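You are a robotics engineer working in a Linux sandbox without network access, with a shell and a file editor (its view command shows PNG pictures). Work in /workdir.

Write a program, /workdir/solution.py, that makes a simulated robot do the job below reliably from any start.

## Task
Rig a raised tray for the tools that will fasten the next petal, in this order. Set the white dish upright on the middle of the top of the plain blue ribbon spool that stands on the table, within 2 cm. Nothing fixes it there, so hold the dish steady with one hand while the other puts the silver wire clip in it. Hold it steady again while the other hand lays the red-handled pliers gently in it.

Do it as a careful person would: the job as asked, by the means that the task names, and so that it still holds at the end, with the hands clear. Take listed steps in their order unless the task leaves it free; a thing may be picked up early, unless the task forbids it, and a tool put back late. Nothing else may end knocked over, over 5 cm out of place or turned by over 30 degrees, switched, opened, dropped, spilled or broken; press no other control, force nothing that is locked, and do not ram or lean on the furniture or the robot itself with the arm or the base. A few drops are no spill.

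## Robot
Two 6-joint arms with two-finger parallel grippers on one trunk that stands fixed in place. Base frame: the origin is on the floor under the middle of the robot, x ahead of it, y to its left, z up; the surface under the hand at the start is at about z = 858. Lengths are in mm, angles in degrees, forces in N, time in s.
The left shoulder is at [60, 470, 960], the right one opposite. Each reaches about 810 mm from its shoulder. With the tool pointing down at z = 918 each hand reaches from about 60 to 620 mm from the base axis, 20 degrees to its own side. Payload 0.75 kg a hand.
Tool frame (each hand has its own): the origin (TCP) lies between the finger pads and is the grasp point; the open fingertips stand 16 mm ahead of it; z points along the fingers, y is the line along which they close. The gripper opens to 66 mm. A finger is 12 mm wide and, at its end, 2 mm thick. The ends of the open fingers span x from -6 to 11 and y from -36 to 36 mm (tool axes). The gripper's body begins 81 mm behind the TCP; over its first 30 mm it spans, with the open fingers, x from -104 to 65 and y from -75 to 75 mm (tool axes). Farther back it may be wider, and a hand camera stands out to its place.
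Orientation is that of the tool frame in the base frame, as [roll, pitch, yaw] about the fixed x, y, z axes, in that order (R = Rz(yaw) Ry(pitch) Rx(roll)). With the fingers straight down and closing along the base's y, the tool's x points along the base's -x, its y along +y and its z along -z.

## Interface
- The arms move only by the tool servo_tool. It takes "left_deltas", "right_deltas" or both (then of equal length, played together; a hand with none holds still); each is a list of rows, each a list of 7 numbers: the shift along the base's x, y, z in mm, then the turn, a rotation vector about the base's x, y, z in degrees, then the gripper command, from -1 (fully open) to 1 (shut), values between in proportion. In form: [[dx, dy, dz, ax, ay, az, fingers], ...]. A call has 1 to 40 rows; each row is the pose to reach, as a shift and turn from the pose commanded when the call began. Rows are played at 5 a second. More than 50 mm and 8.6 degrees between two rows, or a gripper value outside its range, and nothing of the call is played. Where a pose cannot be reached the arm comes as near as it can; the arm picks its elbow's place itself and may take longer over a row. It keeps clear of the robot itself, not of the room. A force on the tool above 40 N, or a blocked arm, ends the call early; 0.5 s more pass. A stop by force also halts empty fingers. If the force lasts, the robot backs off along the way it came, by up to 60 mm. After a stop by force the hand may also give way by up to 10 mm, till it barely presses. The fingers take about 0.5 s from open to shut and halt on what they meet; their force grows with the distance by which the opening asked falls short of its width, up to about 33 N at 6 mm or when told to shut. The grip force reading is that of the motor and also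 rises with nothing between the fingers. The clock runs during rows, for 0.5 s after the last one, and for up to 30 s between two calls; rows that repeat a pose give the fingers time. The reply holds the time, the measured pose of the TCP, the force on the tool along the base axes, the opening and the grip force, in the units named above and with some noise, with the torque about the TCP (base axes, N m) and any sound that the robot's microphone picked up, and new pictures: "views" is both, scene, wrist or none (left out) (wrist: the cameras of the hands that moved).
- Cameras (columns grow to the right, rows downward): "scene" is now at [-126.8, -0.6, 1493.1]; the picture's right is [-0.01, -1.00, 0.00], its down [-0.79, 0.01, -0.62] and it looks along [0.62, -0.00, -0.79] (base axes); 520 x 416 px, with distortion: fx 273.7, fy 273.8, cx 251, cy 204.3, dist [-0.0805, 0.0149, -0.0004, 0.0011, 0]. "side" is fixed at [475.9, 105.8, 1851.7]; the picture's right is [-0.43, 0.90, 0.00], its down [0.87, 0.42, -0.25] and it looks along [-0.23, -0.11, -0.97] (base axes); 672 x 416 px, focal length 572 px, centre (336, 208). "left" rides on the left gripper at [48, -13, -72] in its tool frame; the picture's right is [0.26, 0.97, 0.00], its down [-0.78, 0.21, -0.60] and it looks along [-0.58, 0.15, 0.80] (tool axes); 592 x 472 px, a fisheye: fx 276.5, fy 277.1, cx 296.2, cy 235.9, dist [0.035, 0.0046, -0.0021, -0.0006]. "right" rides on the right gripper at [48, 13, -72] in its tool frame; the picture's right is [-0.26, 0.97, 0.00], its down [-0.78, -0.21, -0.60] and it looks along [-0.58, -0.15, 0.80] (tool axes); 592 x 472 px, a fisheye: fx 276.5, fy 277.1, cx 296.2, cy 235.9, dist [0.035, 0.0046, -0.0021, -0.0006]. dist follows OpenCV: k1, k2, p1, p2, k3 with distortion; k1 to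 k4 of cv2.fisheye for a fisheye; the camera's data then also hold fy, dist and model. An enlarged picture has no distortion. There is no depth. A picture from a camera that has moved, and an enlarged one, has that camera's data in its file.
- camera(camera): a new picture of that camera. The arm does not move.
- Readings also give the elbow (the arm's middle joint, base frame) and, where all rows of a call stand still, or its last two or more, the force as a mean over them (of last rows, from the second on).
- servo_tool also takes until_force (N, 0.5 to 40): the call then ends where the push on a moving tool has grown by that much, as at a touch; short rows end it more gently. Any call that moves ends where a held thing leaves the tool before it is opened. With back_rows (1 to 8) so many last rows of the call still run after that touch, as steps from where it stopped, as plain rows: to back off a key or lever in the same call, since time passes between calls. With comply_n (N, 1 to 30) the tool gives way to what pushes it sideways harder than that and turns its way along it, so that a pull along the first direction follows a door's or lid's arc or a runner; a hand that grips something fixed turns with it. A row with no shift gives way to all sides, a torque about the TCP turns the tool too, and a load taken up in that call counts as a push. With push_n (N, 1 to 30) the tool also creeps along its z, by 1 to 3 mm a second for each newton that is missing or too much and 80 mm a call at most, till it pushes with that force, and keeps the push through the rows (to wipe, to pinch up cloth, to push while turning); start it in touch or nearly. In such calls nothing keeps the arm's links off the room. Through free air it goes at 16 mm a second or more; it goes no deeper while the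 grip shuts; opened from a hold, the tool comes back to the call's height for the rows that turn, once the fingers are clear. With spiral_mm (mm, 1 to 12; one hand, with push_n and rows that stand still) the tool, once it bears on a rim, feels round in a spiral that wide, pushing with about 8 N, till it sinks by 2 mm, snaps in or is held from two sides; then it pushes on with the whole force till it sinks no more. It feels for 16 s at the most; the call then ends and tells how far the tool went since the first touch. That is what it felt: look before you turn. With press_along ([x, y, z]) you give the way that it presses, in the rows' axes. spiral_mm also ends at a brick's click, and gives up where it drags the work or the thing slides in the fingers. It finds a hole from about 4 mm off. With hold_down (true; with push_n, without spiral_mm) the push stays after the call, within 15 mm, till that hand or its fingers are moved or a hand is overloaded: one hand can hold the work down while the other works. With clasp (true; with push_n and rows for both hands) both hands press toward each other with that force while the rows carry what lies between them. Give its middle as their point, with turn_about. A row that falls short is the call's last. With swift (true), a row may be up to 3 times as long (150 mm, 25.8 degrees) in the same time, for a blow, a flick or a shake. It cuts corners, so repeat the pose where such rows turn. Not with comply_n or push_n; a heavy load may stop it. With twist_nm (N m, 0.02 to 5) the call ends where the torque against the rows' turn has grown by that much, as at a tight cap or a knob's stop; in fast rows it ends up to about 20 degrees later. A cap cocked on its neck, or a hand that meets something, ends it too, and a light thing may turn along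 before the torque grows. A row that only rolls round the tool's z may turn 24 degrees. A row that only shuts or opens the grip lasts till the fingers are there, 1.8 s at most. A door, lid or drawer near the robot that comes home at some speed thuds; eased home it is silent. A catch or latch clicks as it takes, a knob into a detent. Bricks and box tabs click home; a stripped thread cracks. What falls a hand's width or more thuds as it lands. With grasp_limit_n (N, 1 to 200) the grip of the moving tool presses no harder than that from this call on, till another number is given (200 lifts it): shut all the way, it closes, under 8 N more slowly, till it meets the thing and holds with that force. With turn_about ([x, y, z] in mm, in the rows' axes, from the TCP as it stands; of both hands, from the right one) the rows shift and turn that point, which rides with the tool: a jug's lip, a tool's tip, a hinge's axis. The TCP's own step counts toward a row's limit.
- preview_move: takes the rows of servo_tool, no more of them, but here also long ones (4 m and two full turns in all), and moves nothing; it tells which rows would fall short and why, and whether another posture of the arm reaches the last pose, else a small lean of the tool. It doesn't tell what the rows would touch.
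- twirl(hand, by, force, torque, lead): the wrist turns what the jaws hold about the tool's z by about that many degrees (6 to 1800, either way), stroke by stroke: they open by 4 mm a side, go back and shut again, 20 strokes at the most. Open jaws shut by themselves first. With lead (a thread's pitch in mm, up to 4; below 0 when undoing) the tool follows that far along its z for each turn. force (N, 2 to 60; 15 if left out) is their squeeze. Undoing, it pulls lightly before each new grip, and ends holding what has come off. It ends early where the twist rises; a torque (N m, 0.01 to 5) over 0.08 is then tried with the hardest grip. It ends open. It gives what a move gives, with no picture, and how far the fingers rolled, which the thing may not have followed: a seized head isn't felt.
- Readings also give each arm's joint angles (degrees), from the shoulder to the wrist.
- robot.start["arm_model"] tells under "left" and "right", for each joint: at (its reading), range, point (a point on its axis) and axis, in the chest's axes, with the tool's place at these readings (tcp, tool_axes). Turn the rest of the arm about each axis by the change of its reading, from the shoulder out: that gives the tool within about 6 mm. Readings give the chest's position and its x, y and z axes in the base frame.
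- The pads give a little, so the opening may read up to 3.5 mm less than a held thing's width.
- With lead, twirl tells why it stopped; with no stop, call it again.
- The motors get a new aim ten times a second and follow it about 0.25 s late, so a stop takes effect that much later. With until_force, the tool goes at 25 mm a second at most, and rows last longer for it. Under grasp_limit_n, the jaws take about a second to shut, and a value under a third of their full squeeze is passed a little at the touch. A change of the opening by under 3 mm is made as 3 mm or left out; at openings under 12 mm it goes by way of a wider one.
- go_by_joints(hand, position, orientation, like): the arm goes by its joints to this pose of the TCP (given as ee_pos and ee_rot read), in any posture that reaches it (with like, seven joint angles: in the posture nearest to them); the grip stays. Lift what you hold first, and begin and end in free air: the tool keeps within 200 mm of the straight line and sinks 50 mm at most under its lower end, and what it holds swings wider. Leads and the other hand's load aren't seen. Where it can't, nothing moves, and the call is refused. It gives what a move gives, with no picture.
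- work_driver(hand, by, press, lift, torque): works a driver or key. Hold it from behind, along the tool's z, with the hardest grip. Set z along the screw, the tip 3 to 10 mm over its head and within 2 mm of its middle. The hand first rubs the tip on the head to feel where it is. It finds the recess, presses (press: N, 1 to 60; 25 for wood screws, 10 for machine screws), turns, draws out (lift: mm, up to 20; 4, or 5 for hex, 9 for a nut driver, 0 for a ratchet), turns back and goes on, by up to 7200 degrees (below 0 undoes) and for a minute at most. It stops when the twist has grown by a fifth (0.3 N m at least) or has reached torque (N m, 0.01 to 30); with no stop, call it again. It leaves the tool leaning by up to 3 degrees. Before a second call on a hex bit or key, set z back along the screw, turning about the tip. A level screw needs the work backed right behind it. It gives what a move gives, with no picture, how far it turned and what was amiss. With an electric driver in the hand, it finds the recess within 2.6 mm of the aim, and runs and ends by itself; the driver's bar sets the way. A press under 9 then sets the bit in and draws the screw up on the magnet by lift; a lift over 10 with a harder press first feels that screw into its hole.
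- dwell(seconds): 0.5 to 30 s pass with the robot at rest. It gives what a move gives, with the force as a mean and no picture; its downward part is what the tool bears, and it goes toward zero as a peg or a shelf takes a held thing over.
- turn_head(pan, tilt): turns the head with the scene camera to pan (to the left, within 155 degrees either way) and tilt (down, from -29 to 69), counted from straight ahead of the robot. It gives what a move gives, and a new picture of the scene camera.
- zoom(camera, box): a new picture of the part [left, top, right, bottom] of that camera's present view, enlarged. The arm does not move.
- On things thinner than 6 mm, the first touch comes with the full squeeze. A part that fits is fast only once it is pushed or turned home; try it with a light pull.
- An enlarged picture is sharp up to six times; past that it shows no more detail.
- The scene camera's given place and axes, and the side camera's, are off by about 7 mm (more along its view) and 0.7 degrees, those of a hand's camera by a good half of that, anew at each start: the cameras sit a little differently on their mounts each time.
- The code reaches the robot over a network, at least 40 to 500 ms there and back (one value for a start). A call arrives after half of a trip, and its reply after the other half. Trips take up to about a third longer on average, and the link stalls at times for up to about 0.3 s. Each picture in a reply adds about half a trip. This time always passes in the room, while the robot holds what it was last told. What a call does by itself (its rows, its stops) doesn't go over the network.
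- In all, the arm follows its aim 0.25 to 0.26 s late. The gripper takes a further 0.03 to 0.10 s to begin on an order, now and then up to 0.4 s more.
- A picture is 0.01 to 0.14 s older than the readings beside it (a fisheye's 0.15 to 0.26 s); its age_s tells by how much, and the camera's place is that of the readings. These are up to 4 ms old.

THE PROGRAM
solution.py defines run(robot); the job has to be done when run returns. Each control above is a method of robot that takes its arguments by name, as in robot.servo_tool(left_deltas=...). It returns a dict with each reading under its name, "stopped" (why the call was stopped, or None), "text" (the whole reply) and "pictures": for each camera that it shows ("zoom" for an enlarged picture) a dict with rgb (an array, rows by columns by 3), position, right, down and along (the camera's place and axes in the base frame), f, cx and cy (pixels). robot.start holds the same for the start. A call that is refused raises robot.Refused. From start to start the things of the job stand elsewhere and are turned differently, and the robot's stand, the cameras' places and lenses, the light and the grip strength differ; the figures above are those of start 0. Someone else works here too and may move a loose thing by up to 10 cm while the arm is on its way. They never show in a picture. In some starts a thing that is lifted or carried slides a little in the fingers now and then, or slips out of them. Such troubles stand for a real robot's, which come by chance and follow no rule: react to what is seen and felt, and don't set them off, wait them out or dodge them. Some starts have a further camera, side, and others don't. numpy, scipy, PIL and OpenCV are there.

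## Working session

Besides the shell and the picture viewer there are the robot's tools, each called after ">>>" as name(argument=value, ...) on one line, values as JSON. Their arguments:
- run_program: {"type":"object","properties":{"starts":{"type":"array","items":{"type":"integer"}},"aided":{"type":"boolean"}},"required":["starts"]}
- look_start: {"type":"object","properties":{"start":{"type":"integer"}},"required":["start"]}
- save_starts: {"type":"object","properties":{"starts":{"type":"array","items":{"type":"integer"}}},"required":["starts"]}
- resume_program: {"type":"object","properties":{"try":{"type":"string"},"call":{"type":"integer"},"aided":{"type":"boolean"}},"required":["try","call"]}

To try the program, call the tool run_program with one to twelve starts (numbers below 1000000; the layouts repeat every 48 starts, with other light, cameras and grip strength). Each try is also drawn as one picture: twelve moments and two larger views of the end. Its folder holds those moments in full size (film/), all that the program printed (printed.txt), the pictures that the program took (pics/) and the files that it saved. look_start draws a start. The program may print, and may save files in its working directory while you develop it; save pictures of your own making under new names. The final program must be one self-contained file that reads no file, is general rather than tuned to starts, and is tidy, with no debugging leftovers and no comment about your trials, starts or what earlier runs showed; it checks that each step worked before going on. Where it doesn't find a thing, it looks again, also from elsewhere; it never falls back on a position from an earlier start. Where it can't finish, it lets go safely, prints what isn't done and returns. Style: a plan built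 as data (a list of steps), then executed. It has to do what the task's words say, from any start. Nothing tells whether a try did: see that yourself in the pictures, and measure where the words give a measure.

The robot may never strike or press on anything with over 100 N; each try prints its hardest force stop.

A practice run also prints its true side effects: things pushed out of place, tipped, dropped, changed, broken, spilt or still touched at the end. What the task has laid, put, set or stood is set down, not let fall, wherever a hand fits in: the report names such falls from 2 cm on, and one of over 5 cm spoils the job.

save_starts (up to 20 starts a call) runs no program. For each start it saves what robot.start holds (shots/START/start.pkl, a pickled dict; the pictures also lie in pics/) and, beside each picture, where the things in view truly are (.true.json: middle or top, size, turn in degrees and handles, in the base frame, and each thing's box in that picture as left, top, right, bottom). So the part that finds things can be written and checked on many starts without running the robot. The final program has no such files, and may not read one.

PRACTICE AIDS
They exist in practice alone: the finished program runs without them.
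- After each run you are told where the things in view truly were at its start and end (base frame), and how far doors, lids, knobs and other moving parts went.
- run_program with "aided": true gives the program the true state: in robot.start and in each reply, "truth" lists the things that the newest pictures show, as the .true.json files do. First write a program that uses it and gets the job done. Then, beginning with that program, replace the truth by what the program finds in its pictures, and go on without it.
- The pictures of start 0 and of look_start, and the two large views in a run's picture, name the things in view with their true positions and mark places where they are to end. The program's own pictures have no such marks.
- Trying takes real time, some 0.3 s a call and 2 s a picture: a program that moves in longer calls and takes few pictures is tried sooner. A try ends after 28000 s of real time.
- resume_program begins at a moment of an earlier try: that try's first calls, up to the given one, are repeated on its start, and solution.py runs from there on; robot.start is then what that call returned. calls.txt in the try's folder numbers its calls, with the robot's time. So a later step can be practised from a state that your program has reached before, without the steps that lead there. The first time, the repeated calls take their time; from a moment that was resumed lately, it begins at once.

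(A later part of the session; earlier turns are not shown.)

```bash
cd /workdir && cat src/50_arm.py
```

```text
# ----------------------------------------------------------------------------
# The arms
# ----------------------------------------------------------------------------
NO_BALLS = np.zeros((0, 4))
FINGER_BALLS = np.array([  # x, y beyond the half opening, z, radius
    (4, 2, 11, 6), (3, 5, 1, 9), (2, 8, -12, 12), (-6, 13, -28, 11), (10, 13, -28, 11),
    (-12, 16, -48, 13), (16, 16, -48, 13), (-8, 17, -66, 13), (9, 17, -66, 13)], float)
FINGER_EDGE = np.array([(16.6, 19.2, -22.3), (9.6, 0.1, 16.4), (-0.5, -0.2, 15.8), (-15.8, 4.1, -26.0)])
BODY_BALLS = np.array(
    [(0, y, -90, 23) for y in (-60, -40, -20, 0, 20, 40, 60)]
    + [(-15, 0, -115, 32), (-55, 0, -125, 22), (0, 0, -152, 35), (0, 0, -192, 40)], float)
BLOCK_BALLS = np.array([(-90, -14, -120, 28), (-90, 14, -120, 28)], float)
FOREARM_RADIUS = 36.0
DRIVEN_JOINTS = [0, 1, 3, 4, 5, 6]
TOUCH_FORCE = 2.0
SAG = 0.04  # mm by which the tool sinks for each mm that it reaches out
FRICTION_LAG = np.array([0.14, 1.0, 0.42, 0.18, 0.2, 0.16])  # degrees by which a moving joint trails its command

Load = namedtuple("Load", "pose balls home")  # its pose in the tool's frame; the hand's pose when it was taken


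def place_balls(pose, balls):
    return np.c_[pose.apply(balls[:, :3]), balls[:, 3]]


def gap_between(a, b):
    if not len(a) or not len(b):
        return np.inf
    return float((cdist(a[:, :3], b[:, :3]) - a[:, 3:] - b[:, 3]).min())


def gap_to_pillar(balls, middle, radius, top):
    out = np.hypot(balls[:, 0] - middle[0], balls[:, 1] - middle[1]) - radius
    over = balls[:, 2] - top
    distance = np.hypot(np.maximum(out, 0), np.maximum(over, 0)) + np.minimum(np.maximum(out, over), 0)
    return float((distance - balls[:, 3]).min())


def finger_offset(view, opening):
    """How far the fingers seem to be from their place in a view whose camera is given in the tool's frame."""
    line = np.vstack([np.linspace(a, b, count)[1:-1] for a, b, count in zip(FINGER_EDGE, FINGER_EDGE[1:], (14, 8, 14))])
    runs = np.repeat(np.diff(FINGER_EDGE, axis=0), (12, 6, 12), axis=0)
    points, runs = (np.vstack([part * [1, -1, 1], part]) for part in (line + [0, opening / 2, 0], 0.01 * runs))
    outward = unit((view.project(points + runs) - view.project(points))[:, ::-1] * [1, -1])
    outward[len(line):] *= -1
    grid = np.array(list(product(np.arange(-10.0, 11.0), repeat=3)))
    offset = np.zeros(3)
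    for cell, blur in ((1.3, 2.5), (0.25, 1.0)):
        slopes = np.dstack(np.gradient(cv2.GaussianBlur(brightness(view.rgb), (0, 0), blur))[::-1])
        tried = offset + cell * grid
        rises = np.sum(view.read(view.project(tried[:, None] + points), slopes)[0] * outward, -1)
        offset = tried[np.argmax(np.mean(rises / (np.abs(rises) + 0.12 / blur), 1))]
    return offset


class Arm:
    """One arm: its reach, its shape, and moves given as true poses of the tool."""

    def __init__(self, link, name):
        self.link, self.name = link, name
        model = link.robot.start["arm_model"][name]
        shoulder, elbow, wrist = (np.array(model["point"][i], float) for i in (1, 3, 5))
        self.shoulder = shoulder + link.readings["chest position"]
        self.side = np.sign(self.shoulder[1])
        self.upper_arm = np.linalg.norm(elbow - shoulder)
        self.forearm = np.linalg.norm(wrist - elbow)
        self.wrist = np.array(model["tool_axes"]) @ (wrist - model["tcp"])
        chest = np.array(link.readings["chest position"], float)
        self.joint_zero, self.joint_axes, points = (
            np.array(model[key], float)[DRIVEN_JOINTS] for key in ("at", "axis", "point"))
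        self.joint_points = points + chest
        self.tool_zero = Pose(chest + model["tcp"], Rotation.from_matrix(np.transpose(model["tool_axes"])).as_matrix())
        self.true_shift, self.true_turn = np.zeros(3), np.eye(3)
        self.camera_shift = np.zeros(3)
        self.aim = self.joints  # the joint angles that the motors are pulling toward
        self.grip = -1.0
        self.other = None
        self.gauged = False
        self.load = None  # what the fingers carry
        self.way_out = None  # where to draw back to from a tight place

    def reading(self, key):
        return self.link.readings[f"{self.name}_{key}"]

    @property
    def read_pose(self):
        axes = Rotation.from_euler("xyz", self.reading("ee_rot"), degrees=True).as_matrix()
        return Pose(np.array(self.reading("ee_pos"), float), axes)

    @property
    def pose(self):
        read = self.read_pose
        return Pose(read.p + self.true_shift, self.true_turn @ read.R)

    @property
    def opening(self):
        return float(self.reading("grip_width"))

    def as_read(self, pose):
        return Pose(pose.p - self.true_shift, self.true_turn.T @ pose.R)

    def correct(self, seen, true, swing=0.0):
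        """Learn from a landmark that the hand's camera saw at `seen` and that is at `true`."""
        level = turn(UP * swing) @ turn(turn_between(seen.R[:, 2], true.R[:, 2]))
        pose = self.pose
        self.true_shift = self.true_shift + true.p + level @ (pose.p - seen.p) - pose.p
        self.true_turn = level @ self.true_turn

    def elbow(self, wrist):
        span = wrist - self.shoulder
        length = np.linalg.norm(span)
        along = (self.upper_arm ** 2 - self.forearm ** 2 + length ** 2) / (2 * length)
        rise = unit(UP - span * span[2] / length ** 2)
        return self.shoulder + span / length * along + rise * np.sqrt(max(self.upper_arm ** 2 - along ** 2, 0.0))

    def balls(self, pose=None, opening=None):
        """Balls that cover fingers (first), gripper and forearm."""
        pose = self.pose if pose is None else pose
        finger = FINGER_BALLS + [0, (self.opening if opening is None else opening) / 2, 0, 0]
        camera = np.array([(55, -13 * self.side, -84, 14), (32, -13 * self.side, -88, 9)])
        hand = place_balls(pose, np.vstack([finger, finger * [1, -1, 1, 1], camera, BODY_BALLS, BLOCK_BALLS]))
        wrist = pose.apply(self.wrist)
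        forearm = np.linspace(wrist, self.elbow(wrist), 8)[1:]
        return np.vstack([hand, np.c_[forearm, np.full(len(forearm), FOREARM_RADIUS)]])

    def shape(self, pose=None):
        """Balls that cover the arm and its load."""
        pose = self.pose if pose is None else pose
        carried = place_balls(pose @ self.load.pose, self.load.balls) if self.load else NO_BALLS
        return np.vstack([self.balls(pose), carried])

    def ease(self, pose):
        """How far a pose is from the limits of the arm, in mm or the like; below zero it is beyond them."""
        pose = self.as_read(pose)
        wrist = pose.apply(self.wrist)
        span = wrist - self.shoulder
        elbow = self.elbow(wrist)
        along = unit(wrist - elbow)
        hinge = np.cross(along, pose.R[:, 2])
        pitch = np.degrees(np.arctan2(np.linalg.norm(hinge), along @ pose.R[:, 2]))
        roll = np.degrees(np.arctan2(hinge @ pose.R[:, 0], hinge @ pose.R[:, 1]))
        forearm = np.c_[np.linspace(wrist, elbow, 12)[1:5], np.full(4, FOREARM_RADIUS)]
        return min(self.upper_arm + self.forearm - 3.0 - np.linalg.norm(span), np.hypot(*span[:2]) - 130.0,
                   2.0 * (122.0 - pitch), 2.0 * (pitch - 20.0), 2.0 * (163.0 - abs(roll)),
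                   2.0 * gap_between(place_balls(pose, BLOCK_BALLS), forearm))

    def unfold(self, pose):
        """A pose as wrist position, lean and yaw: numbers that can be blended without passing a joint's stop."""
        wrist = pose.apply(self.wrist)
        lean = turn_between(-UP, pose.R[:, 2])
        ahead = azimuth(wrist - self.shoulder)
        return np.r_[wrist, lean, ahead + wrap(azimuth(turn(-lean) @ -pose.R[:, 0]) - ahead)]

    def fold(self, numbers):
        axes = turn(numbers[3:6]) @ tool_axes(numbers[6])
        return Pose(numbers[:3] - axes @ self.wrist, axes)

    def path(self, start, goal, stride):
        """Poses from start to goal, at most about `stride` mm apart, closer at both ends."""
        a, b = self.unfold(start), self.unfold(goal)
        change = b - a
        length = max(np.linalg.norm(change[:3]) + 3.5 * np.linalg.norm(change[3:6]), 5.0 * np.linalg.norm(change[3:]))
        shares = 0.5 - 0.5 * np.cos(np.linspace(0.0, np.pi, int(1.6 * length / stride) + 3)[1:])
        return [self.fold(a + change * share) for share in shares]

    def forward(self, joints):
        """The tool's pose as it would be read at these joint angles, and its Jacobian per degree."""
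        chain = Pose(np.zeros(3), np.eye(3))
        axes, points = [], []
        for axis, point, swing in zip(self.joint_axes, self.joint_points,
                                      turn(self.joint_axes * (joints - self.joint_zero)[:, None])):
            axes.append(chain.R @ axis)
            points.append(chain.apply(point))
            chain = chain @ Pose(point - swing @ point, swing)
        tool = chain @ self.tool_zero
        return tool, np.c_[np.radians(np.cross(axes, tool.p - points)), axes].T

    def joints_at(self, pose, joints):
        """Joint angles near `joints` at which the tool is read at `pose`."""
        for _ in range(3):
            tool, jacobian = self.forward(joints)
            joints = joints + np.linalg.solve(jacobian.T @ jacobian + 1e-4 * np.eye(6), jacobian.T @ tool.way_to(pose))
        return joints

    @property
    def joints(self):
        return self.joints_at(self.read_pose, np.array(self.reading("joint angles"), float)[DRIVEN_JOINTS])

    @property
    def resting_lag(self):
        return np.clip(self.aim - self.joints, -FRICTION_LAG, FRICTION_LAG)

    def note_travel(self, travel, least):
        """Joints that have just travelled trail their aim by what friction holds back."""
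        self.aim = self.joints + np.where(np.abs(travel) > least, np.sign(travel) * FRICTION_LAG, self.resting_lag)

    def send(self, rows, **options):
        self.grip = rows[-1][-1]
        stopped = self.link.call("servo_tool", **{f"{self.name}_deltas": rows}, **options)["stopped"]
        if stopped:
            self.aim = self.joints
            raise Trouble(f"the {self.name} arm was stopped ({stopped})")

    def play(self, aims, grips=None):
        """Command these joint angles, row by row."""
        origin = self.forward(self.aim)[0]
        self.send([np.r_[origin.way_to(self.forward(aim)[0]), grip].tolist()
                   for aim, grip in zip(aims, grips or [self.grip] * len(aims))])
        self.aim = aims[-1]

    def move(self, goal, stride=25.0):
        """Go to a pose through free air, leading each joint by what its friction holds back."""
        joints, lag = self.joints, self.resting_lag
        turning_point, travel, aims = joints, np.zeros(6), []
        for pose in self.path(self.pose, goal, stride):
            outward = level_distance(pose.p, self.shoulder) - level_distance(self.pose.p, self.shoulder)
            joints = self.joints_at(self.as_read(pose).shifted(UP * SAG * outward), joints)
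            step = np.where(np.abs(joints - turning_point) > 0.08, joints - turning_point, 0.0)
            travel = np.where(step * travel < 0, step, travel + step)
            turning_point = turning_point + step
            lag = np.where(step != 0, np.sign(step) * FRICTION_LAG, lag)
            aims.append(joints + lag)
        for first in range(0, len(aims), 39):
            part = aims[first:first + 39]
            self.play(part + part[-1:])
        self.note_travel(travel, 0.8)

    def settle(self, goal, within=1.2, tries=3):
        """Work off what is left of the way to a pose."""
        for _ in range(tries):
            error = self.pose.way_to(goal)
            if max(np.linalg.norm(error[:3]), np.linalg.norm(error[3:])) < within:
                break
            self.move(goal, 8.0)

    def touch_down(self, limit):
        """Creep down till the tool bears lightly on something. Returns whether that happened within `limit` mm."""
        start, joints = self.pose, self.joints
        ahead = self.joints_at(self.as_read(start.shifted(-10.0 * UP)), joints) - joints
        for _ in range(12):
            height, force = self.pose.p[2], self.reading("ft_force")[2]
            self.send([[0.0] * 6 + [self.grip]] * 8, push_n=TOUCH_FORCE, press_along=[0.0, 0.0, -1.0])
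            self.note_travel(ahead, 0.15)
            if start.p[2] - self.pose.p[2] > limit:
                break
            if height - self.pose.p[2] < 0.8 and self.reading("ft_force")[2] < force + 2.5:
                return True
        return False

    def relax(self):
        """Tell the joints to stay where they are, so that the arm neither pushes nor creeps on."""
        self.play([self.joints])

    def work_fingers(self, widths):
        """Ask for these openings, one row each, while the arm stands still."""
        grips = [float(np.clip(1.0 - 2.0 * width / FULL_OPENING, -1.0, 1.0)) for width in widths]
        self.play([self.aim] * len(grips), grips)

    def set_opening(self, width):
        if abs(width - self.opening) > 2.0:
            self.work_fingers([width] * 4)

    def shut(self):
        self.work_fingers([*np.arange(self.opening - 5.0, 0.0, -5.0)] + [0.0] * 5)

    def open_gently(self, width):
        self.relax()
        before = self.joints
        self.work_fingers([*np.arange(max(self.opening - 3.0, 12.0), width, 3.2)] + [width] * 3)
        self.note_travel(self.joints - before, 0.25)

    def gauge_camera(self, views):
        """Learn where the camera truly sits from views past the open fingers; returns the change, in the tool's frame."""
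        blend = copy(views[-1])
        blend.rgb, blend.pose = np.mean([view.rgb for view in views], 0), self.pose.inverse() @ blend.pose
        change = -finger_offset(blend, self.opening)
        self.camera_shift = self.camera_shift + change
        return change

    def look(self):
        """A picture of the hand's camera, without its dark corners, the fingers and the other arm."""
        picture = self.link.call("camera", camera=self.name)["pictures"][self.name]
        view = View(picture, self.pose @ upright(self.camera_shift) @ self.read_pose.inverse())
        view.hide(self.balls()[:2 * len(FINGER_BALLS)] + [0, 0, 0, 3.0])
        view.hide(self.other.balls() + [0, 0, 0, 4.0])
        rows, columns = np.indices(view.free.shape)
        view.free[np.hypot(columns - view.centre[0], rows - view.centre[1]) > 1.1 * view.focal[0]] = 0
        return view


class Link:
    """The robot and its newest readings."""

    def __init__(self, robot):
        self.robot = robot
        self.readings = dict(robot.start)

    def call(self, control, **arguments):
        try:
            reply = getattr(self.robot, control)(**arguments)
        except self.robot.Refused as refusal:
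            raise Trouble(f"{control} was refused ({refusal})") from None
        self.readings.update(reply)
        return reply
```

```bash
cd /workdir && cat src/60_plan.py src/70_room.py
```

```text
# ----------------------------------------------------------------------------
# Choosing hands and poses by reach and room
# ----------------------------------------------------------------------------
WALL_LEAN, WALL_GRIP_RADIUS, WALL_GRIP_DEPTH, DISH_OPENING = 24.0, 53.5, 3.0, 30.0
DISH_BALLS = np.vstack([np.c_[heading(np.arange(0.0, 360.0, 15.0)) * r + UP * z, np.full(24, size)]
                        for r, z, size in ((53.0, 31.0, 2.5), (46.0, 17.0, 3.0), (30.0, 3.0, 3.0))])

Tool = namedtuple("Tool", "name find half_height holds openings widths release balls middle rest side_leans rolls")
CLIP = Tool(
    name="clip", find=find_clip, half_height=CLIP_HALF_HEIGHT, holds=[upright([0.0, 0.0, 0.0])],
    openings=(40.0, 22.0), widths=(2.5, 18.0), release=20.0,
    balls=np.array([(x, 0, 0, 6) for x in (-26, -13, 0, 13, 26)], float), middle=0.0,
    rest=upright(UP * (DISH_FLOOR + CLIP_HALF_HEIGHT)), side_leans=(0, -10, 10, -20, 20), rolls=(0, -12, 12, -24, 24))
PLIERS = Tool(  # taken by one handle, which leaves their spring slack
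    name="pliers", find=find_pliers, half_height=PLIERS_HALF_HEIGHT,
    holds=[upright([-36.0, side * 18.5, 0.0], -side * 32.0) for side in (-1.0, 1.0)],
    openings=(34.0,), widths=(6.0, 19.0), release=24.0,
    balls=np.array([(x, side * y, 0, r) for side in (-1, 1) for x, y, r in (
        (33, 8, 4), (16, 6, 5), (-10, 14, 7), (-28, 13, 7), (-42, 23, 8), (-54, 30, 8), (-66, 31, 7), (-78, 31, 6))], float),
    middle=-22.0, rest=Pose(np.array([4.0, 0.0, 22.5]), turn([0.0, 17.5, 0.0])), side_leans=(0,), rolls=(0, -10, 10))

Pinch = namedtuple("Pinch", "toward flip slant")  # azimuth on the rim; which finger is inside; lean along the rim
PINCHES = [Pinch(*p) for p in product(np.arange(0.0, 360.0, 12.0), (False, True), (0.0, -18.0, 18.0, 35.0))]
Move = namedtuple("Move", "merit arm grip goal pinch")  # an arm takes a thing by a grip to a goal
NO_MOVE = Move(-np.inf, None, None, None, None)


def comfort(margin, enough):
    """Merit of a margin: zero when there is enough of it, falling ever faster below that."""
    return -10.0 * (np.maximum(enough - np.asarray(margin), 0.0) / enough) ** 2


def best_of(moves):
    return max(moves, key=lambda move: move.merit, default=NO_MOVE)


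def dish_grip(pinch):
    """The gripper's pose in the dish's frame when it pinches the wall."""
    axes = tool_axes(pinch.toward + (-90.0 if pinch.flip else 90.0), WALL_LEAN - 0.11 * pinch.slant, pinch.toward)
    rim = heading(pinch.toward) * WALL_GRIP_RADIUS + UP * DISH_HEIGHT - PAD_MIDDLE * axes[:, 0]
    return (Pose(rim, axes).backed(-10.0) @ turned([0.0, pinch.slant, 0.0])).backed(10.0 - WALL_GRIP_DEPTH)


def off_the_wall(pose):
    """The way out from a pinch: steeper than the wall, since the arm lags most in rising."""
    return pose.backed(25.0).shifted(UP * 24.0)


def fingertip_height(pose, opening):
    corners = [(x, side * (opening / 2 + 1.5), FINGERTIP) for x in (-0.5, 9.5) for side in (-1.0, 1.0)]
    return float(pose.apply(corners)[:, 2].min())


def tool_grip(tool, hold, flip, lean, side_lean):
    """The gripper's pose in a lying tool's frame, with the fingertips down at its underside."""
    pose = tool.holds[hold] @ turned([side_lean, lean, 0.0]) @ Pose(np.zeros(3), tool_axes(180.0 * flip))
    pose = pose.shifted(-PAD_MIDDLE * pose.R[:, 0])
    return pose.backed((fingertip_height(pose, tool.openings[-1]) + tool.half_height) / pose.R[2, 2])


def lowest(balls):
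    return float((balls[:, 2] - balls[:, 3]).min())


def raised(arm, pose, rise):
    """The pose `rise` mm higher, leant toward the shoulder as far as reach demands."""
    height = lowest(arm.shape(pose)) + rise
    axis = heading(azimuth(arm.shoulder - pose.p) + 90.0)
    tried = []
    for lean in (0.0, 5.0, 10.0, 16.0, 24.0, 32.0):
        leant = Pose(pose.p, turn(axis * lean) @ pose.R)
        tried.append(leant.shifted(UP * (height - lowest(arm.shape(leant)))))
        if arm.ease(tried[-1]) > 4.0:
            return tried[-1]
    return max(tried, key=arm.ease)


def rest_pose(arm):
    return Pose(np.array([270.0, 430.0 * arm.side, TABLE + 230.0]), TOOL_DOWN)


def gap_to_spool(balls, spool):
    return gap_to_pillar(balls, spool.p, SPOOL_RADIUS, TABLE + SPOOL_HEIGHT)


def gap_to_dish(balls, dish):
    return gap_to_pillar(balls, dish.p, DISH_RADIUS, dish.p[2] + DISH_HEIGHT)


def gap_to_table(balls):
    """Height over the table, where things of some height may stand outside the work area."""
    outside = np.any(np.abs(balls[:, :2] - WORK_MIDDLE[:2]) > WORK_HALF, axis=1) & (balls[:, 0] > WORK_MIDDLE[0] - 100.0)
    return float((balls[:, 2] - balls[:, 3] - TABLE - 50.0 * outside).min())


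def pinch_merit(arm, dish, pinch, spool=None):
    """How well an arm can pinch the dish there; `spool` is given where it stands beside the dish."""
    pose = dish @ dish_grip(pinch)
    ease = min(arm.ease(pose), arm.ease(pose.backed(40.0)))
    if ease < 0.0:
        return -np.inf
    merit = comfort(ease, 20.0) + comfort(ease, 70.0) / 20.0 - 0.5 * pinch.flip - ((pinch.slant - 8.0) / 25.0) ** 2
    if spool is not None:
        balls = arm.balls(pose, DISH_OPENING)
        merit += 3.0 * comfort(min(gap_to_spool(balls, spool), gap_to_table(balls[2 * len(FINGER_BALLS):])), 25.0)
    return float(merit)


def plan_dish(arms, dish, spool):
    """The best way to take the dish (`pinch`) and to stand it on the spool (`goal`, turned to suit the arm)."""
    top = spool.shifted(UP * SPOOL_HEIGHT)
    beside = spool if dish.p[2] < TABLE + SPOOL_HEIGHT / 2 else None
    moves = []
    for arm, (flip, slant) in product(arms, sorted({pinch[1:] for pinch in PINCHES})):
        pinches = [pinch for pinch in PINCHES if pinch[1:] == (flip, slant)]
        takes = [pinch_merit(arm, dish, pinch, beside) for pinch in pinches]
        sets = [pinch_merit(arm, top, pinch) for pinch in pinches]
        for (take, first), (put, last) in product(zip(takes, pinches), zip(sets, pinches)):
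            swing = wrap(last.toward - first.toward)
            merit = take + put - abs(swing) / 200.0 - level_distance(arm.shoulder, dish.p) / 200.0
            moves.append(Move(merit, arm, None, swing, first))
    best = best_of(moves)
    if best.merit == -np.inf:
        return NO_MOVE
    return best._replace(grip=dish_grip(best.pinch), goal=upright(top.p, best.goal))


def plan_slide(arms, dish, contents):
    """The best pinch on the dish where it stands, clear of the balls `contents`."""
    def merit(arm, pinch):
        room = gap_between(arm.balls(dish @ dish_grip(pinch), DISH_OPENING), contents)
        return pinch_merit(arm, dish, pinch) + float(comfort(room, 16.0))

    return best_of(Move(merit(arm, pinch), arm, None, None, pinch) for arm, pinch in product(arms, PINCHES))


class ToolPlanner:
    """Finds how one arm can pick a tool off the table and lay it in the dish while the other holds that."""

    def __init__(self, arms, tool, spool, dish):
        self.arms, self.tool, self.spool, self.dish = arms, tool, spool, dish
        self.grips = list(product(range(len(tool.holds)), (False, True), np.arange(-42.0, 43.0, 7.0), tool.side_leans))
        self.holds, self.lays = {}, {}

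    def holds_of(self, arm):
        """The pinches within an arm's reach: their merits, the pinches, and the arm's balls in each."""
        if arm not in self.holds:
            rated = [(pinch_merit(arm, self.dish, pinch), pinch) for pinch in PINCHES]
            rated = [(merit, pinch) for merit, pinch in rated if merit > -np.inf]
            balls = [arm.balls(self.dish @ dish_grip(pinch), 20.0) for _, pinch in rated]
            self.holds[arm] = np.array([merit for merit, _ in rated]), [pinch for _, pinch in rated], np.array(balls)
        return self.holds[arm]

    def pick_merit(self, arm, grip, lying):
        pose = lying @ tool_grip(self.tool, *grip)
        ease = min(arm.ease(pose), arm.ease(pose.shifted(UP * 35.0)))
        if ease < 0.0:
            return -np.inf
        low, high = (arm.balls(pose.shifted(UP * rise), self.tool.openings[0]) for rise in (0.0, 35.0))
        balls = np.vstack([low, high])
        gap = min(gap_to_spool(balls, self.spool), gap_to_dish(balls, self.dish),
                  gap_to_table(low[2 * len(FINGER_BALLS):]) - 8.0)
        if gap < 2.0:
            return -np.inf
        return float(comfort(ease, 16.0) + comfort(gap, 20.0) - (grip[2] / 30.0) ** 2 - (grip[3] / 12.0) ** 2)

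    def lay(self, arm, grip):
        """The best way to lay the tool in the dish from this grip."""
        if (arm, grip) not in self.lays:
            self.lays[arm, grip] = self.search_lay(arm, tool_grip(self.tool, *grip))
        return self.lays[arm, grip]

    def search_lay(self, arm, grip):
        merits, pinches, holding = self.holds_of(arm.other)
        dish_balls = place_balls(self.dish, DISH_BALLS)
        best = NO_MOVE

        def gaps(balls):
            flat = holding.reshape(-1, 4)
            each = (cdist(flat[:, :3], balls[:, :3]) - balls[:, 3]).min(1) - flat[:, 3]
            return each.reshape(len(holding), -1).min(1)

        for roll, yaw in product(self.tool.rolls if pinches else (), np.arange(0.0, 360.0, 12.0)):
            goal = upright(self.dish.p, yaw) @ self.tool.rest @ turned([roll, 0.0, 0.0])
            pose = goal @ grip
            ease = min(arm.ease(pose), arm.ease(pose.shifted(UP * 20.0)))
            merit = comfort(ease, 20.0) - (roll / 15.0) ** 2
            if ease < 0.0 or merit <= best.merit:
                continue
            balls = arm.balls(pose, self.tool.release)
            merit += comfort(gap_between(balls[np.r_[3:9, 12:len(balls)]], dish_balls) + 2.0, 8.0)
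            room, load_room = gaps(balls), gaps(place_balls(goal, self.tool.balls))
            totals = merit + merits + comfort(room, 35.0) + comfort(load_room, 16.0)
            totals[(room < 6.0) | (load_room < 3.0)] = -np.inf
            if totals.max() > best.merit:
                best = Move(float(totals.max()), arm, grip, goal, pinches[np.argmax(totals)])
        return best

    def picks(self, lying):
        rated = [(self.pick_merit(arm, grip, lying), arm, grip) for arm, grip in product(self.arms, self.grips)]
        return sorted((pick for pick in rated if pick[0] > -np.inf), key=lambda pick: -pick[0])

    def direct(self, lying):
        """The best way from where the tool lies into the dish."""
        best = NO_MOVE
        for merit, arm, grip in self.picks(lying):
            if merit > best.merit:
                lay = self.lay(arm, grip)
                best = best_of([best, lay._replace(merit=merit + lay.merit)])
        return best

    def detour(self, lying, spots):
        """The best way to put the tool down on one of these spots, so that it can then go into the dish."""
        plain = [pair for pair in product(self.arms, self.grips) if pair[1][3] == 0]
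        good = sorted(plain, key=lambda pair: -self.lay(*pair).merit)[:6]
        places = []
        for spot, yaw in product(spots, np.arange(0.0, 360.0, 20.0)):
            place = on_table(spot, yaw, self.tool.half_height) @ upright([-self.tool.middle, 0.0, 0.0])
            merit = max(self.pick_merit(*pair, place) + self.lay(*pair).merit for pair in good)
            places.append((merit - level_distance(place.p, lying.p) / 400.0, place))
        best = NO_MOVE
        picks = self.picks(lying)
        for (merit, place), (pick_merit, arm, grip) in product(sorted(places, key=lambda p: -p[0]), picks[:12]):
            if merit + 0.5 * pick_merit > best.merit:
                total = merit + 0.5 * (pick_merit + self.pick_merit(arm, grip, place))
                best = best_of([best, Move(total, arm, tool_grip(self.tool, *grip), place, None)])
        return best


# ----------------------------------------------------------------------------
# The room: where things are, and ways between them
# ----------------------------------------------------------------------------
ROOM_WANTED = np.array([18.0, 28.0, 35.0, 0.0])  # to the table, to spool and dish, to the other arm, to the reach's end
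HEAD_LOOKS = (  # pan, tilt, and the middles of the close-ups
    (0.0, 50.0, [(405.0, y) for y in (-290.0, 0.0, 290.0)]),
    (18.0, 44.0, [(x, y) for x in (300.0, 520.0) for y in (120.0, 380.0)]),
    (-18.0, 44.0, [(x, y) for x in (300.0, 520.0) for y in (-120.0, -380.0)]))
HAND_LOOKS = ((330.0, 280.0), (500.0, 280.0), (500.0, 100.0), (350.0, 60.0))  # of the left hand; the right mirrors them


def pillar_points(foot, radius, height):
    ring = heading(np.arange(0.0, 360.0, 15.0)) * radius
    return foot.apply(np.vstack([ring + UP * z for z in np.linspace(0.0, height, 3)]))


def bare_spots(views):
    """Places on the table with nothing in sight within a tool's length."""
    plane = Map(views, upright(WORK_MIDDLE), WORK_HALF, 3.0)
    ground = cv2.medianBlur(np.clip(plane.rgb, 0, 255).astype(np.uint8), 41).astype(np.float32)
    odd = np.abs(plane.rgb - ground).mean(-1) > 0.35 * (ground.mean(-1) + 25.0)
    odd &= cv2.dilate(redness(plane.rgb), np.ones((31, 31), np.uint8)) < 0.6
    disc = cv2.getStructuringElement(cv2.MORPH_ELLIPSE, (51, 51))
    bare = cv2.filter2D((plane.seen & ~odd).astype(np.float32), -1, disc / disc.sum(), borderType=cv2.BORDER_CONSTANT) > 0.97
    return plane.points[::14, ::14][bare[::14, ::14]]


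class Room:
    """What is known of the things, the head that looks for them, and safe ways for the arms."""

    def __init__(self, link, arms):
        self.link, self.arms = link, arms
        self.spool = self.dish = None
        self.head_picture = None
        self.head_shift = np.zeros(3)
        self.overview = []

    @property
    def stacked(self):
        return self.dish is not None and self.dish.p[2] > TABLE + SPOOL_HEIGHT / 2

    def hulls(self):
        """Points around the spool and the dish, as far as they are known."""
        things = ((self.spool, SPOOL_RADIUS, SPOOL_HEIGHT), (self.dish, DISH_RADIUS, DISH_HEIGHT))
        return [pillar_points(foot, radius + 4.0, height + 3.0) for foot, radius, height in things if foot]

    def aim_head(self, pan, tilt):
        self.head_picture = self.link.call("turn_head", pan=pan, tilt=tilt)["pictures"]["scene"]

    def close_up(self, point, half):
        """An enlarged view of the head's camera, `half` mm to each side of a point."""
        wide = View(self.head_picture, upright(self.head_shift))
        size = half / wide.pixel_size(point) * np.array([1.0, 0.8])
        middle = np.clip(wide.project(point), size, wide.free.shape[::-1] - size)
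        box = [int(edge) for edge in np.r_[middle - size, middle + size]]
        view = View(self.link.call("zoom", camera="scene", box=box)["pictures"]["zoom"], upright(self.head_shift))
        for arm in self.arms:
            view.hide(arm.shape() + [0, 0, 0, 8.0])
        return view

    def head_look(self, pan, tilt, middles):
        self.aim_head(pan, tilt)
        return [self.close_up(on_table(middle).p, 195.0) for middle in middles]

    def vantages(self):
        """Views of the table: first the head's overview, then from elsewhere."""
        yield self.overview
        for look in HEAD_LOOKS[1:]:
            views = self.head_look(*look)
            self.aim_head(*HEAD_LOOKS[0][:2])
            yield views
        for arm in self.arms:
            for x, y in HAND_LOOKS:
                middle = np.array([x, y * arm.side, TABLE + 165.0])
                away = azimuth(middle - arm.shoulder)
                self.travel(arm, raised(arm, Pose(middle, tool_axes(away, 10.0, away + 180.0)), 0.0))
                yield [arm.look()]
            self.travel(arm, rest_pose(arm))

    def search(self, name, find):
        """Look for a thing from one vantage after the other."""
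        for views in self.vantages():
            found = find(views)
            if found is not None:
                self.withdraw()
                return found
        raise Trouble(f"there is no sign of the {name}")

    def level_head(self, view, spool):
        """Slide the head's camera along its line of sight till the spool that it sees stands on the table."""
        ray = spool.p - view.pose.p
        shift = ray * (TABLE - spool.p[2]) / ray[2]
        self.head_shift = self.head_shift + shift
        for other in self.overview:
            other.pose = other.pose.shifted(shift)
        return on_table(spool.p + shift)

    def spot_spool(self):
        """Look closely for the bare spool near where it was. Returns whether it is there."""
        view = self.close_up(self.spool.p + UP * SPOOL_HEIGHT / 2, 150.0)
        spool = find_bare_spool([view], self.spool, 170.0)
        if spool is not None:
            self.spool = on_table(onto_level(view, spool.p, TABLE))
        return spool is not None

    def spot_stack(self):
        """Look for the dish on top of the spool. Returns whether it is there."""
        top = self.spool.shifted(UP * SPOOL_HEIGHT)
        view = self.close_up(top.p, 115.0)
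        dish = follow_dish(view, top, 10.0, 2.0, 0.65)
        if dish is None:
            dish = find_dish(self.overview, top, 170.0)
            if dish is None:
                return False
            view = self.close_up(dish.p, 115.0)
            dish = fit_outline(view, dish, dish_outline)[0]
        if abs(dish.p[2] - top.p[2]) > 16.0:
            return False
        middle = onto_level(view, dish.apply(UP * DISH_HEIGHT), top.p[2] + DISH_HEIGHT)
        spool = follow_spool_under(view, dish, on_table(middle), 14.0)
        if spool is None:
            return False
        self.spool = on_table(onto_level(view, spool.apply(UP * SPOOL_HEIGHT / 2), TABLE + SPOOL_HEIGHT / 2))
        self.dish = Pose(middle - dish.R[:, 2] * DISH_HEIGHT, dish.R if dish.tilt > 8.0 else np.eye(3))
        return True

    def survey(self):
        """Clear the head's view and find the spool and the dish."""
        self.withdraw()
        self.overview = self.head_look(*HEAD_LOOKS[0])
        if self.spool is not None and self.spot_stack():
            return
        whole = upright(WORK_MIDDLE), WORK_HALF + SPOOL_HEIGHT
        spool = find_bare_spool(self.overview, *whole)
        if spool is not None and self.spool is None:
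            self.spool = self.level_head(most_central(self.overview, spool.p), spool)
        else:
            self.spool = on_table((spool or self.search("spool", lambda views: find_bare_spool(views, *whole))).p)
        self.dish = None
        hulls = self.hulls()
        dish = self.search("dish", lambda views: find_dish([view.without(hulls) for view in views], *whole))
        self.dish = on_table(dish.p)

    def find_on_table(self, tool, views):
        """A tool that lies on the table, or None. The pliers' steel is not to be taken for the clip."""
        whole = upright(WORK_MIDDLE), WORK_HALF
        views = [view.without(self.hulls()) for view in views]
        pliers = find_pliers(views, *whole)
        if tool is PLIERS:
            return pliers
        hulls = [pliers.apply(list(product((-95.0, PLIERS_NOSE + 8.0), (-24.0, 24.0), (-8.0, 8.0))))] if pliers else []
        return find_clip([view.without(hulls) for view in views], *whole)

    def gap_to_things(self, balls):
        return min(gap_to_spool(balls, self.spool) if self.spool else np.inf,
                   gap_to_dish(balls, self.dish) if self.dish else np.inf)

    def margins(self, arm, pose, other):
        balls = arm.shape(pose)
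        return np.array([gap_to_table(balls), self.gap_to_things(balls), gap_between(balls, other), arm.ease(pose)])

    def routes(self, arm, goal):
        """Lists of stops on the way to a goal, the lowest and shortest first."""
        def at_least(pose, height):
            rise = TABLE + height - lowest(arm.shape(pose))
            return raised(arm, pose, rise) if rise > 3.0 else pose

        start = arm.pose
        first, last = arm.unfold(start), arm.unfold(goal)
        floor = lowest(arm.shape(start))
        yield [goal]
        for height in (45.0, 95.0, 130.0, 165.0, 210.0):
            for share in (0.8, 0.65, 0.5, 0.35, 0.2) if arm.load and floor < TABLE + 60.0 else ():
                climb = arm.fold(first + share * (last - first))
                climb = climb.shifted(UP * (floor - lowest(arm.shape(climb))))
                yield [climb, at_least(climb, height), at_least(goal, height), goal]
            yield [at_least(start, height), at_least(goal, height), goal]
        yield [at_least(start, 150.0), rest_pose(arm), at_least(goal, 150.0), goal]

    def travel(self, arm, goal):
        """Take an arm to a pose, clear of the table, the things and the other arm."""
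        other = arm.other.shape()
        needed = np.min([ROOM_WANTED, self.margins(arm, arm.pose, other), self.margins(arm, goal, other)], 0) - 3.0
        best, least = None, 10.0
        for stops in self.routes(arm, goal):
            legs = [(a, b) for a, b in zip([arm.pose] + stops, stops) if np.abs(a.way_to(b)).max() > 2.0]
            poses = [pose for leg in legs for pose in arm.path(*leg, 30.0)] + [goal]
            shortfall = np.max([needed - self.margins(arm, pose, other) for pose in poses])
            if shortfall < least - 1.0:
                best, least = legs, shortfall
            if least <= 1.0:
                break
        if best is None:
            raise Trouble(f"the {arm.name} arm finds no clear way")
        for _, stop in best:
            arm.move(stop, 18.0 if arm.load else 28.0)

    def withdraw(self):
        """Both arms to their places of rest, the one farther from the spool first."""
        middle = self.spool.p if self.spool else WORK_MIDDLE
        for arm in sorted(self.arms, key=lambda arm: -np.linalg.norm(arm.pose.p - middle)):
            if np.linalg.norm(arm.pose.p - rest_pose(arm).p) > 25.0:
                self.travel(arm, rest_pose(arm))
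```

```bash
cd /workdir && cat src/80_job.py
```

```text
# ----------------------------------------------------------------------------
# The steps of the job
# ----------------------------------------------------------------------------
CENTRED_WITHIN = (9.0, 12.5, 17.0)  # with no, one and both tools in the dish: each hold may shift it a little
IN_SIGHT = np.array([15.0, 0.0, 75.0])  # where, in the tool's frame, the open hand sees the whole dish


class Job:
    def __init__(self, robot):
        self.link = Link(robot)
        self.arms = left, right = Arm(self.link, "left"), Arm(self.link, "right")
        left.other, right.other = right, left
        self.room = Room(self.link, self.arms)
        self.offered = set()  # tools that have been brought over the dish
        self.detours = {CLIP.name: 0, PLIERS.name: 0}
        self.lying = self.move = self.lay_gauge = None
        self.contents = NO_BALLS  # the tool that was laid last

    # -- What is done --------------------------------------------------------
    def dish_is_set(self):
        room = self.room
        return room.stacked and room.dish.tilt < 8.0 and level_distance(room.dish.p, room.spool.p) < 28.0

    def dish_is_centred(self):
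        return level_distance(self.room.dish.p, self.room.spool.p) < CENTRED_WITHIN[len(self.offered)]

    def is_in_dish(self, tool):
        """The pliers may hide the clip, but they are only laid once that has been seen in the dish."""
        room = self.room
        if tool.name not in self.offered or not room.stacked:
            return False
        view = room.close_up(room.dish.p + UP * 20.0, 110.0)
        return shows_pliers_in(view, room.dish) or tool is CLIP and shows_clip_in(view, room.dish)

    # -- Gauging the hands ---------------------------------------------------
    def gauge_hands(self):
        """Learn how each hand and its camera truly stand, from two looks at the spool."""
        room = self.room
        for arm in [arm for arm in self.arms if not arm.gauged and not room.stacked]:
            toward = azimuth(arm.shoulder - room.spool.p)
            middle = Pose(room.spool.p + UP * SPOOL_HEIGHT, tool_axes(toward + 180.0, 30.0, toward)).backed(105.0)
            arm.set_opening(FULL_OPENING)
            hands, views = [], []
            for aside in (-40.0, 40.0):
                room.travel(arm, raised(arm, middle.shifted(heading(toward + 90.0) * aside * arm.side), 0.0))
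                hands.append(arm.pose)
                views.append(arm.look())
            change = arm.gauge_camera(views)
            for hand, view in zip(hands, views):
                view.pose = view.pose.shifted(hand.R @ change)
            first, last = (find_bare_spool([view], room.spool, 90.0) for view in views)
            if first is None or last is None:
                raise Trouble(f"the {arm.name} hand does not see the spool")
            if max(level_distance(first.p, last.p), level_distance(last.p, room.spool.p) / 4.0) > 12.0:
                raise Trouble("the spool is not where it was")
            step = hands[1].p - hands[0].p
            arm.correct(last, room.spool, wrap(azimuth(step) - azimuth(step + first.p - last.p)))
            room.travel(arm, rest_pose(arm))
            before = room.spool
            if not room.spot_spool() or level_distance(before.p, room.spool.p) > 5.0:
                raise Trouble("the spool is not where it was")
            arm.gauged = True

    # -- The dish ------------------------------------------------------------
    def sight_dish(self, arm, view):
        """Bring an arm's idea of where the standing dish is in line with its camera."""
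        room = self.room
        seen = follow_dish(view, room.dish, 11.0, 4.0)
        if seen is None:
            raise Trouble("the dish is not where it was")
        if not room.stacked:
            room.dish = on_table(seen.p)
        arm.correct(seen, room.dish)

    def pinch_dish(self, arm, pinch):
        room, grip = self.room, dish_grip(pinch)
        arm.set_opening(DISH_OPENING)
        room.travel(arm, raised(arm, (room.dish @ grip).backed(45.0), 22.0))
        self.sight_dish(arm, arm.look())
        arm.move((room.dish @ grip).backed(34.0), 10.0)
        self.sight_dish(arm, arm.look())
        pose = room.dish @ grip
        arm.way_out = off_the_wall(pose)
        arm.move(pose.backed(24.0), 6.0)
        arm.settle(pose.backed(24.0), 2.0, 2)
        arm.move(pose, 5.0)
        arm.settle(pose, 2.5, 2)
        arm.relax()
        arm.shut()
        if not 0.7 < arm.opening < 9.0:
            raise Trouble(f"the {arm.name} hand missed the wall of the dish")

    def dish_in_hand(self, arm, view):
        """Check that the dish is still held, and see how it sits in the fingers."""
        expected = arm.pose @ arm.load.pose
        seen = follow_dish(view, expected, 7.0, 5.0)
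        if arm.opening < 0.7 or not (seen or shows_china(view, expected)):
            raise Trouble("the dish is not in the fingers")
        arm.load = arm.load._replace(pose=arm.pose.inverse() @ (seen or expected))

    def take_dish(self):
        room = self.room
        self.move = move = plan_dish(self.arms, room.dish, room.spool)
        if move.arm is None:
            raise Trouble("the dish is out of reach")
        arm = move.arm
        self.pinch_dish(arm, move.pinch)
        arm.load, room.dish = Load(move.grip.inverse(), DISH_BALLS, arm.pose), None
        arm.move(raised(arm, arm.pose, 26.0), 8.0)
        self.dish_in_hand(arm, arm.look())

    def set_dish(self):
        room, arm = self.room, self.move.arm

        def hand_pose(rise):
            top = on_table(room.spool.p, self.move.goal.yaw, SPOOL_HEIGHT + rise)
            return top @ arm.load.pose.inverse()

        for _ in range(3):
            room.travel(arm, raised(arm, hand_pose(0.0), 22.0))
            view = arm.look()
            self.dish_in_hand(arm, view)
            seen = follow_spool_under(view, arm.pose @ arm.load.pose, room.spool, 9.0)
            if seen is not None:
                break
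            room.travel(arm, raised(arm, arm.load.home, 26.0))
            if not room.spot_spool():
                raise Trouble("the spool is not where it was")
        else:
            raise Trouble("the spool is not under the dish")
        arm.correct(upright(seen.p), room.spool)
        arm.move(hand_pose(12.0), 6.0)
        arm.settle(hand_pose(12.0), 2.0, 2)
        view = arm.look()
        self.dish_in_hand(arm, view)
        seen = follow_spool_under(view, arm.pose @ arm.load.pose, room.spool, 5.0)
        if seen is None:
            raise Trouble("the spool is not under the dish")
        arm.correct(upright(seen.p), room.spool)
        arm.move(hand_pose(7.0), 4.0)
        if not arm.touch_down(22.0):
            raise Trouble("the spool does not take the dish")
        arm.load, room.dish = None, room.spool.shifted(UP * SPOOL_HEIGHT)
        arm.way_out = off_the_wall(arm.pose)

    def centre_dish(self):
        """Slide the dish to the middle of the spool."""
        room = self.room
        move = plan_slide(self.arms, room.dish, self.contents)
        if move.merit == -np.inf:
            raise Trouble("the dish is out of reach")
        self.pinch_dish(move.arm, move.pinch)
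        centred = room.spool.shifted(UP * SPOOL_HEIGHT)
        move.arm.move(move.arm.pose.shifted(centred.p - room.dish.p + UP), 3.0)
        room.dish, move.arm.way_out = centred, off_the_wall(move.arm.pose)

    def hold_dish(self):
        """The free hand takes hold of the dish, once the hand with the tool is out of its way."""
        room, arm = self.room, self.move.arm
        hold = room.dish @ dish_grip(self.move.pinch)
        needs = np.vstack([arm.other.balls(pose) for pose in (hold, raised(arm.other, hold.backed(45.0), 60.0))])
        outward = unit((rest_pose(arm).p - arm.pose.p) * [1.0, 1.0, 0.0])
        for distance in np.arange(0.0, 260.0, 40.0):
            waiting = arm.pose.shifted(outward * distance)
            if gap_between(arm.shape(waiting), needs) > 50.0:
                break
        room.travel(arm, waiting)
        self.pinch_dish(arm.other, self.move.pinch)

    def release_dish(self):
        for arm in self.arms:
            if arm.way_out is not None and arm.load is None:
                arm.open_gently(DISH_OPENING)
                arm.move(arm.way_out, 6.0)
                arm.way_out = None

    # -- The tools -----------------------------------------------------------
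    def choose_way(self, tool):
        """Find the tool and settle on a way into the dish, first putting it down more handily if need be."""
        room = self.room
        self.lying = room.search(tool.name, partial(room.find_on_table, tool))
        planner = ToolPlanner(self.arms, tool, room.spool, room.dish)
        self.move = planner.direct(self.lying)
        if self.move.merit < -7.0 and self.detours[tool.name] < 3:
            views = [view.without(room.hulls()) for view in room.overview]
            detour = planner.detour(self.lying, bare_spots(views))
            if detour.merit > self.move.merit + 3.0:
                self.move = detour
                self.take_tool(tool)
                self.put_down(detour.arm, detour.goal @ detour.arm.load.pose.inverse())
                self.detours[tool.name] += 1
                room.survey()
                return self.choose_way(tool)
        if self.move.arm is None:
            raise Trouble(f"no hand can take the {tool.name} to the dish")

    def gauge_at_dish(self):
        """While it is still empty, learn how the hand truly stands in the posture in which it will lay the tool down."""
        room, arm = self.room, self.move.arm
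        axes = (self.move.goal @ self.move.grip).R
        arm.set_opening(FULL_OPENING)
        room.travel(arm, raised(arm, Pose(room.dish.p + UP * DISH_HEIGHT - axes @ IN_SIGHT, axes), 0.0))
        self.sight_dish(arm, arm.look())
        self.lay_gauge = arm.true_shift, arm.true_turn

    def sight_tool(self, arm, tool):
        """See from close by where the tool lies."""
        expected = self.lying
        seen = tool.find([arm.look().without(self.room.hulls())], on_table(expected.p), 95.0)
        if seen is not None and tool is CLIP and abs(wrap(seen.yaw - expected.yaw)) > 90.0:
            seen = seen @ turned(UP * 180.0)
        if seen is None or level_distance(seen.p, expected.p) > 45.0 or abs(wrap(seen.yaw - expected.yaw)) > 22.0:
            raise Trouble(f"the {arm.name} hand does not see the {tool.name} at the expected place")
        arm.true_shift = arm.true_shift + UP * (TABLE + tool.half_height - seen.p[2])
        self.lying = on_table(seen.p, seen.yaw, tool.half_height)
        if self.room.gap_to_things(arm.balls(self.lying @ self.move.grip, tool.openings[0])) < -4.0:
            raise Trouble(f"there is no room to take the {tool.name} this way")

    def touch_table(self, arm, pose):
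        """Bring the fingertips down to the table, under a pose of the hand."""
        pose = pose.shifted(UP * (TABLE - fingertip_height(pose, arm.opening)))
        arm.move(pose.shifted(UP * 11.0), 6.0)
        if not arm.touch_down(28.0):
            raise Trouble(f"the {arm.name} hand does not feel the table")
        arm.true_shift = arm.true_shift + UP * np.clip(pose.p[2] - arm.pose.p[2], -8.0, 14.0)

    def take_tool(self, tool):
        room, arm, grip = self.room, self.move.arm, self.move.grip
        arm.set_opening(FULL_OPENING)
        room.travel(arm, raised(arm, self.lying @ grip, 65.0))
        self.sight_tool(arm, tool)
        arm.set_opening(tool.openings[0])
        for _ in range(3):
            arm.move((self.lying @ grip).shifted(UP * 30.0), 10.0)
            self.sight_tool(arm, tool)
            arm.way_out = (self.lying @ grip).shifted(UP * 32.0)
            self.touch_table(arm, self.lying @ grip)
            self.sight_tool(arm, tool)
            miss = (self.lying.inverse() @ arm.pose).way_to(grip)
            across = unit(grip.R[:, 1] * [1.0, 1.0, 0.0])
            along = np.cross(across, UP)
            if abs(miss[:3] @ along) < 5.0 and abs(miss[:3] @ across) < 7.0 and miss[2] > -7.0 and abs(miss[5]) < 9.0:
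                break
        else:
            raise Trouble(f"the fingers do not get round the {tool.name}")
        for opening in tool.openings[1:]:
            arm.set_opening(opening)
            arm.touch_down(12.0)
        arm.shut()
        if not tool.widths[0] < arm.opening < tool.widths[1]:
            raise Trouble(f"the {arm.name} hand missed the {tool.name}")
        in_hand = grip.shifted(-along * (miss[:3] @ along)).inverse()
        arm.load, arm.way_out = Load(in_hand, tool.balls, arm.pose), None
        arm.move(raised(arm, arm.pose, 32.0), 8.0)
        self.tool_in_hand(arm, tool, arm.look())

    def tool_in_hand(self, arm, tool, view):
        """Check that the tool is still held, and see how the pliers sit in the fingers."""
        if not tool.widths[0] < arm.opening < tool.widths[1]:
            raise Trouble(f"the {arm.name} hand has lost the {tool.name}")
        if tool is PLIERS:
            seen, match = fit_pliers(view, arm.pose @ arm.load.pose, [4.0, 4.0, 4.0, 3.0, 3.0, 3.0])
            if match > 0.8:
                arm.load = arm.load._replace(pose=arm.pose.inverse() @ seen)

    def lay_tool(self, tool):
        room, arm, goal = self.room, self.move.arm, self.move.goal
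        clear = room.dish.p[2] + DISH_HEIGHT - lowest(place_balls(goal, tool.balls))

        def hand_pose():
            return goal @ arm.load.pose.inverse()

        self.offered.add(tool.name)
        arm.true_shift, arm.true_turn = self.lay_gauge
        room.travel(arm, raised(arm, hand_pose(), clear + 22.0))
        view = arm.look()
        self.tool_in_hand(arm, tool, view)
        view.hide(arm.shape()[len(arm.balls()):] + [0, 0, 0, 3.0])
        seen = follow_dish(view, room.dish, 3.0, 1.5, 0.35)
        if seen is not None:
            arm.correct(upright(seen.p), room.dish)
        arm.way_out = raised(arm, hand_pose(), clear + 15.0)
        arm.move(raised(arm, hand_pose(), clear + 4.0), 6.0)
        arm.move(hand_pose().shifted(UP * 17.0), 5.0)
        arm.touch_down(30.0)
        arm.load, self.contents = None, place_balls(goal, tool.balls)
        arm.open_gently(max(tool.release, arm.opening + 10.0))
        arm.move(arm.way_out, 6.0)
        arm.way_out = None
        room.travel(arm, rest_pose(arm))

    def put_down(self, arm, pose):
        """Set what the hand carries down at a pose of the hand, and let go of it."""
        self.room.travel(arm, raised(arm, pose, 28.0))
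        arm.move(pose.shifted(UP * 12.0), 6.0)
        arm.touch_down(30.0)
        arm.load = None
        arm.open_gently(min(arm.opening + 22.0, FULL_OPENING))
        arm.move(raised(arm, arm.pose.backed(10.0), 30.0), 8.0)
        arm.way_out = None

    def let_go_safely(self):
        """After trouble: put back what is still carried, then free both hands, the one at the dish last."""
        for arm in sorted(self.arms, key=lambda arm: (arm.load is None, arm.opening < 9.0)):
            try:
                if arm.load and arm.opening > 0.7:
                    if arm.way_out is not None:
                        arm.move(arm.way_out, 6.0)
                    self.put_down(arm, arm.load.home)
                elif arm.load:
                    arm.load = None
                    arm.move(raised(arm, arm.pose, 40.0), 8.0)
                elif arm.way_out is not None:
                    if arm.opening > 0.7:
                        arm.open_gently(min(arm.opening + 17.0, FULL_OPENING) if arm.grip > 0.9 else arm.opening)
                    arm.move(arm.way_out, 6.0)
                arm.way_out = None
            except Trouble as trouble:
                print(f"While letting go: {trouble}.")


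# ----------------------------------------------------------------------------
# The plan
# ----------------------------------------------------------------------------
Stage = namedtuple("Stage", "aim is_done steps")
PLAN = [
    Stage("the dish stands on the spool", Job.dish_is_set, [
        Job.gauge_hands,
        Job.take_dish,
        Job.set_dish,
        Job.release_dish]),
    Stage("the dish is on the spool's middle", Job.dish_is_centred, [
        Job.centre_dish,
        Job.release_dish]),
    Stage("the clip is in the dish", partial(Job.is_in_dish, tool=CLIP), [
        partial(Job.choose_way, tool=CLIP),
        Job.gauge_at_dish,
        partial(Job.take_tool, tool=CLIP),
        Job.hold_dish,
        partial(Job.lay_tool, tool=CLIP),
        Job.release_dish]),
    Stage("the pliers lie in the dish", partial(Job.is_in_dish, tool=PLIERS), [
        partial(Job.choose_way, tool=PLIERS),
        Job.gauge_at_dish,
        partial(Job.take_tool, tool=PLIERS),
        Job.hold_dish,
        partial(Job.lay_tool, tool=PLIERS),
        Job.release_dish]),
]
ROUNDS = 14


def run(robot):
    """Look what is done, work through the first stage that is not, and so on till all are."""
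    job = Job(robot)
    to_do = PLAN
    for rounds_left in range(ROUNDS, -1, -1):
        try:
            job.room.survey()
            to_do = list(dropwhile(lambda stage: stage.is_done(job), PLAN))
            if not to_do or not rounds_left:
                break
            for step in to_do[0].steps:
                step(job)
        except Trouble as trouble:
            print(f"Trouble: {trouble}.")
            job.let_go_safely()
    for stage in to_do:
        print(f"Not done: {stage.aim}.")
    if not to_do:
        print("Done: the dish stands on the spool with the clip and the pliers in it.")
```

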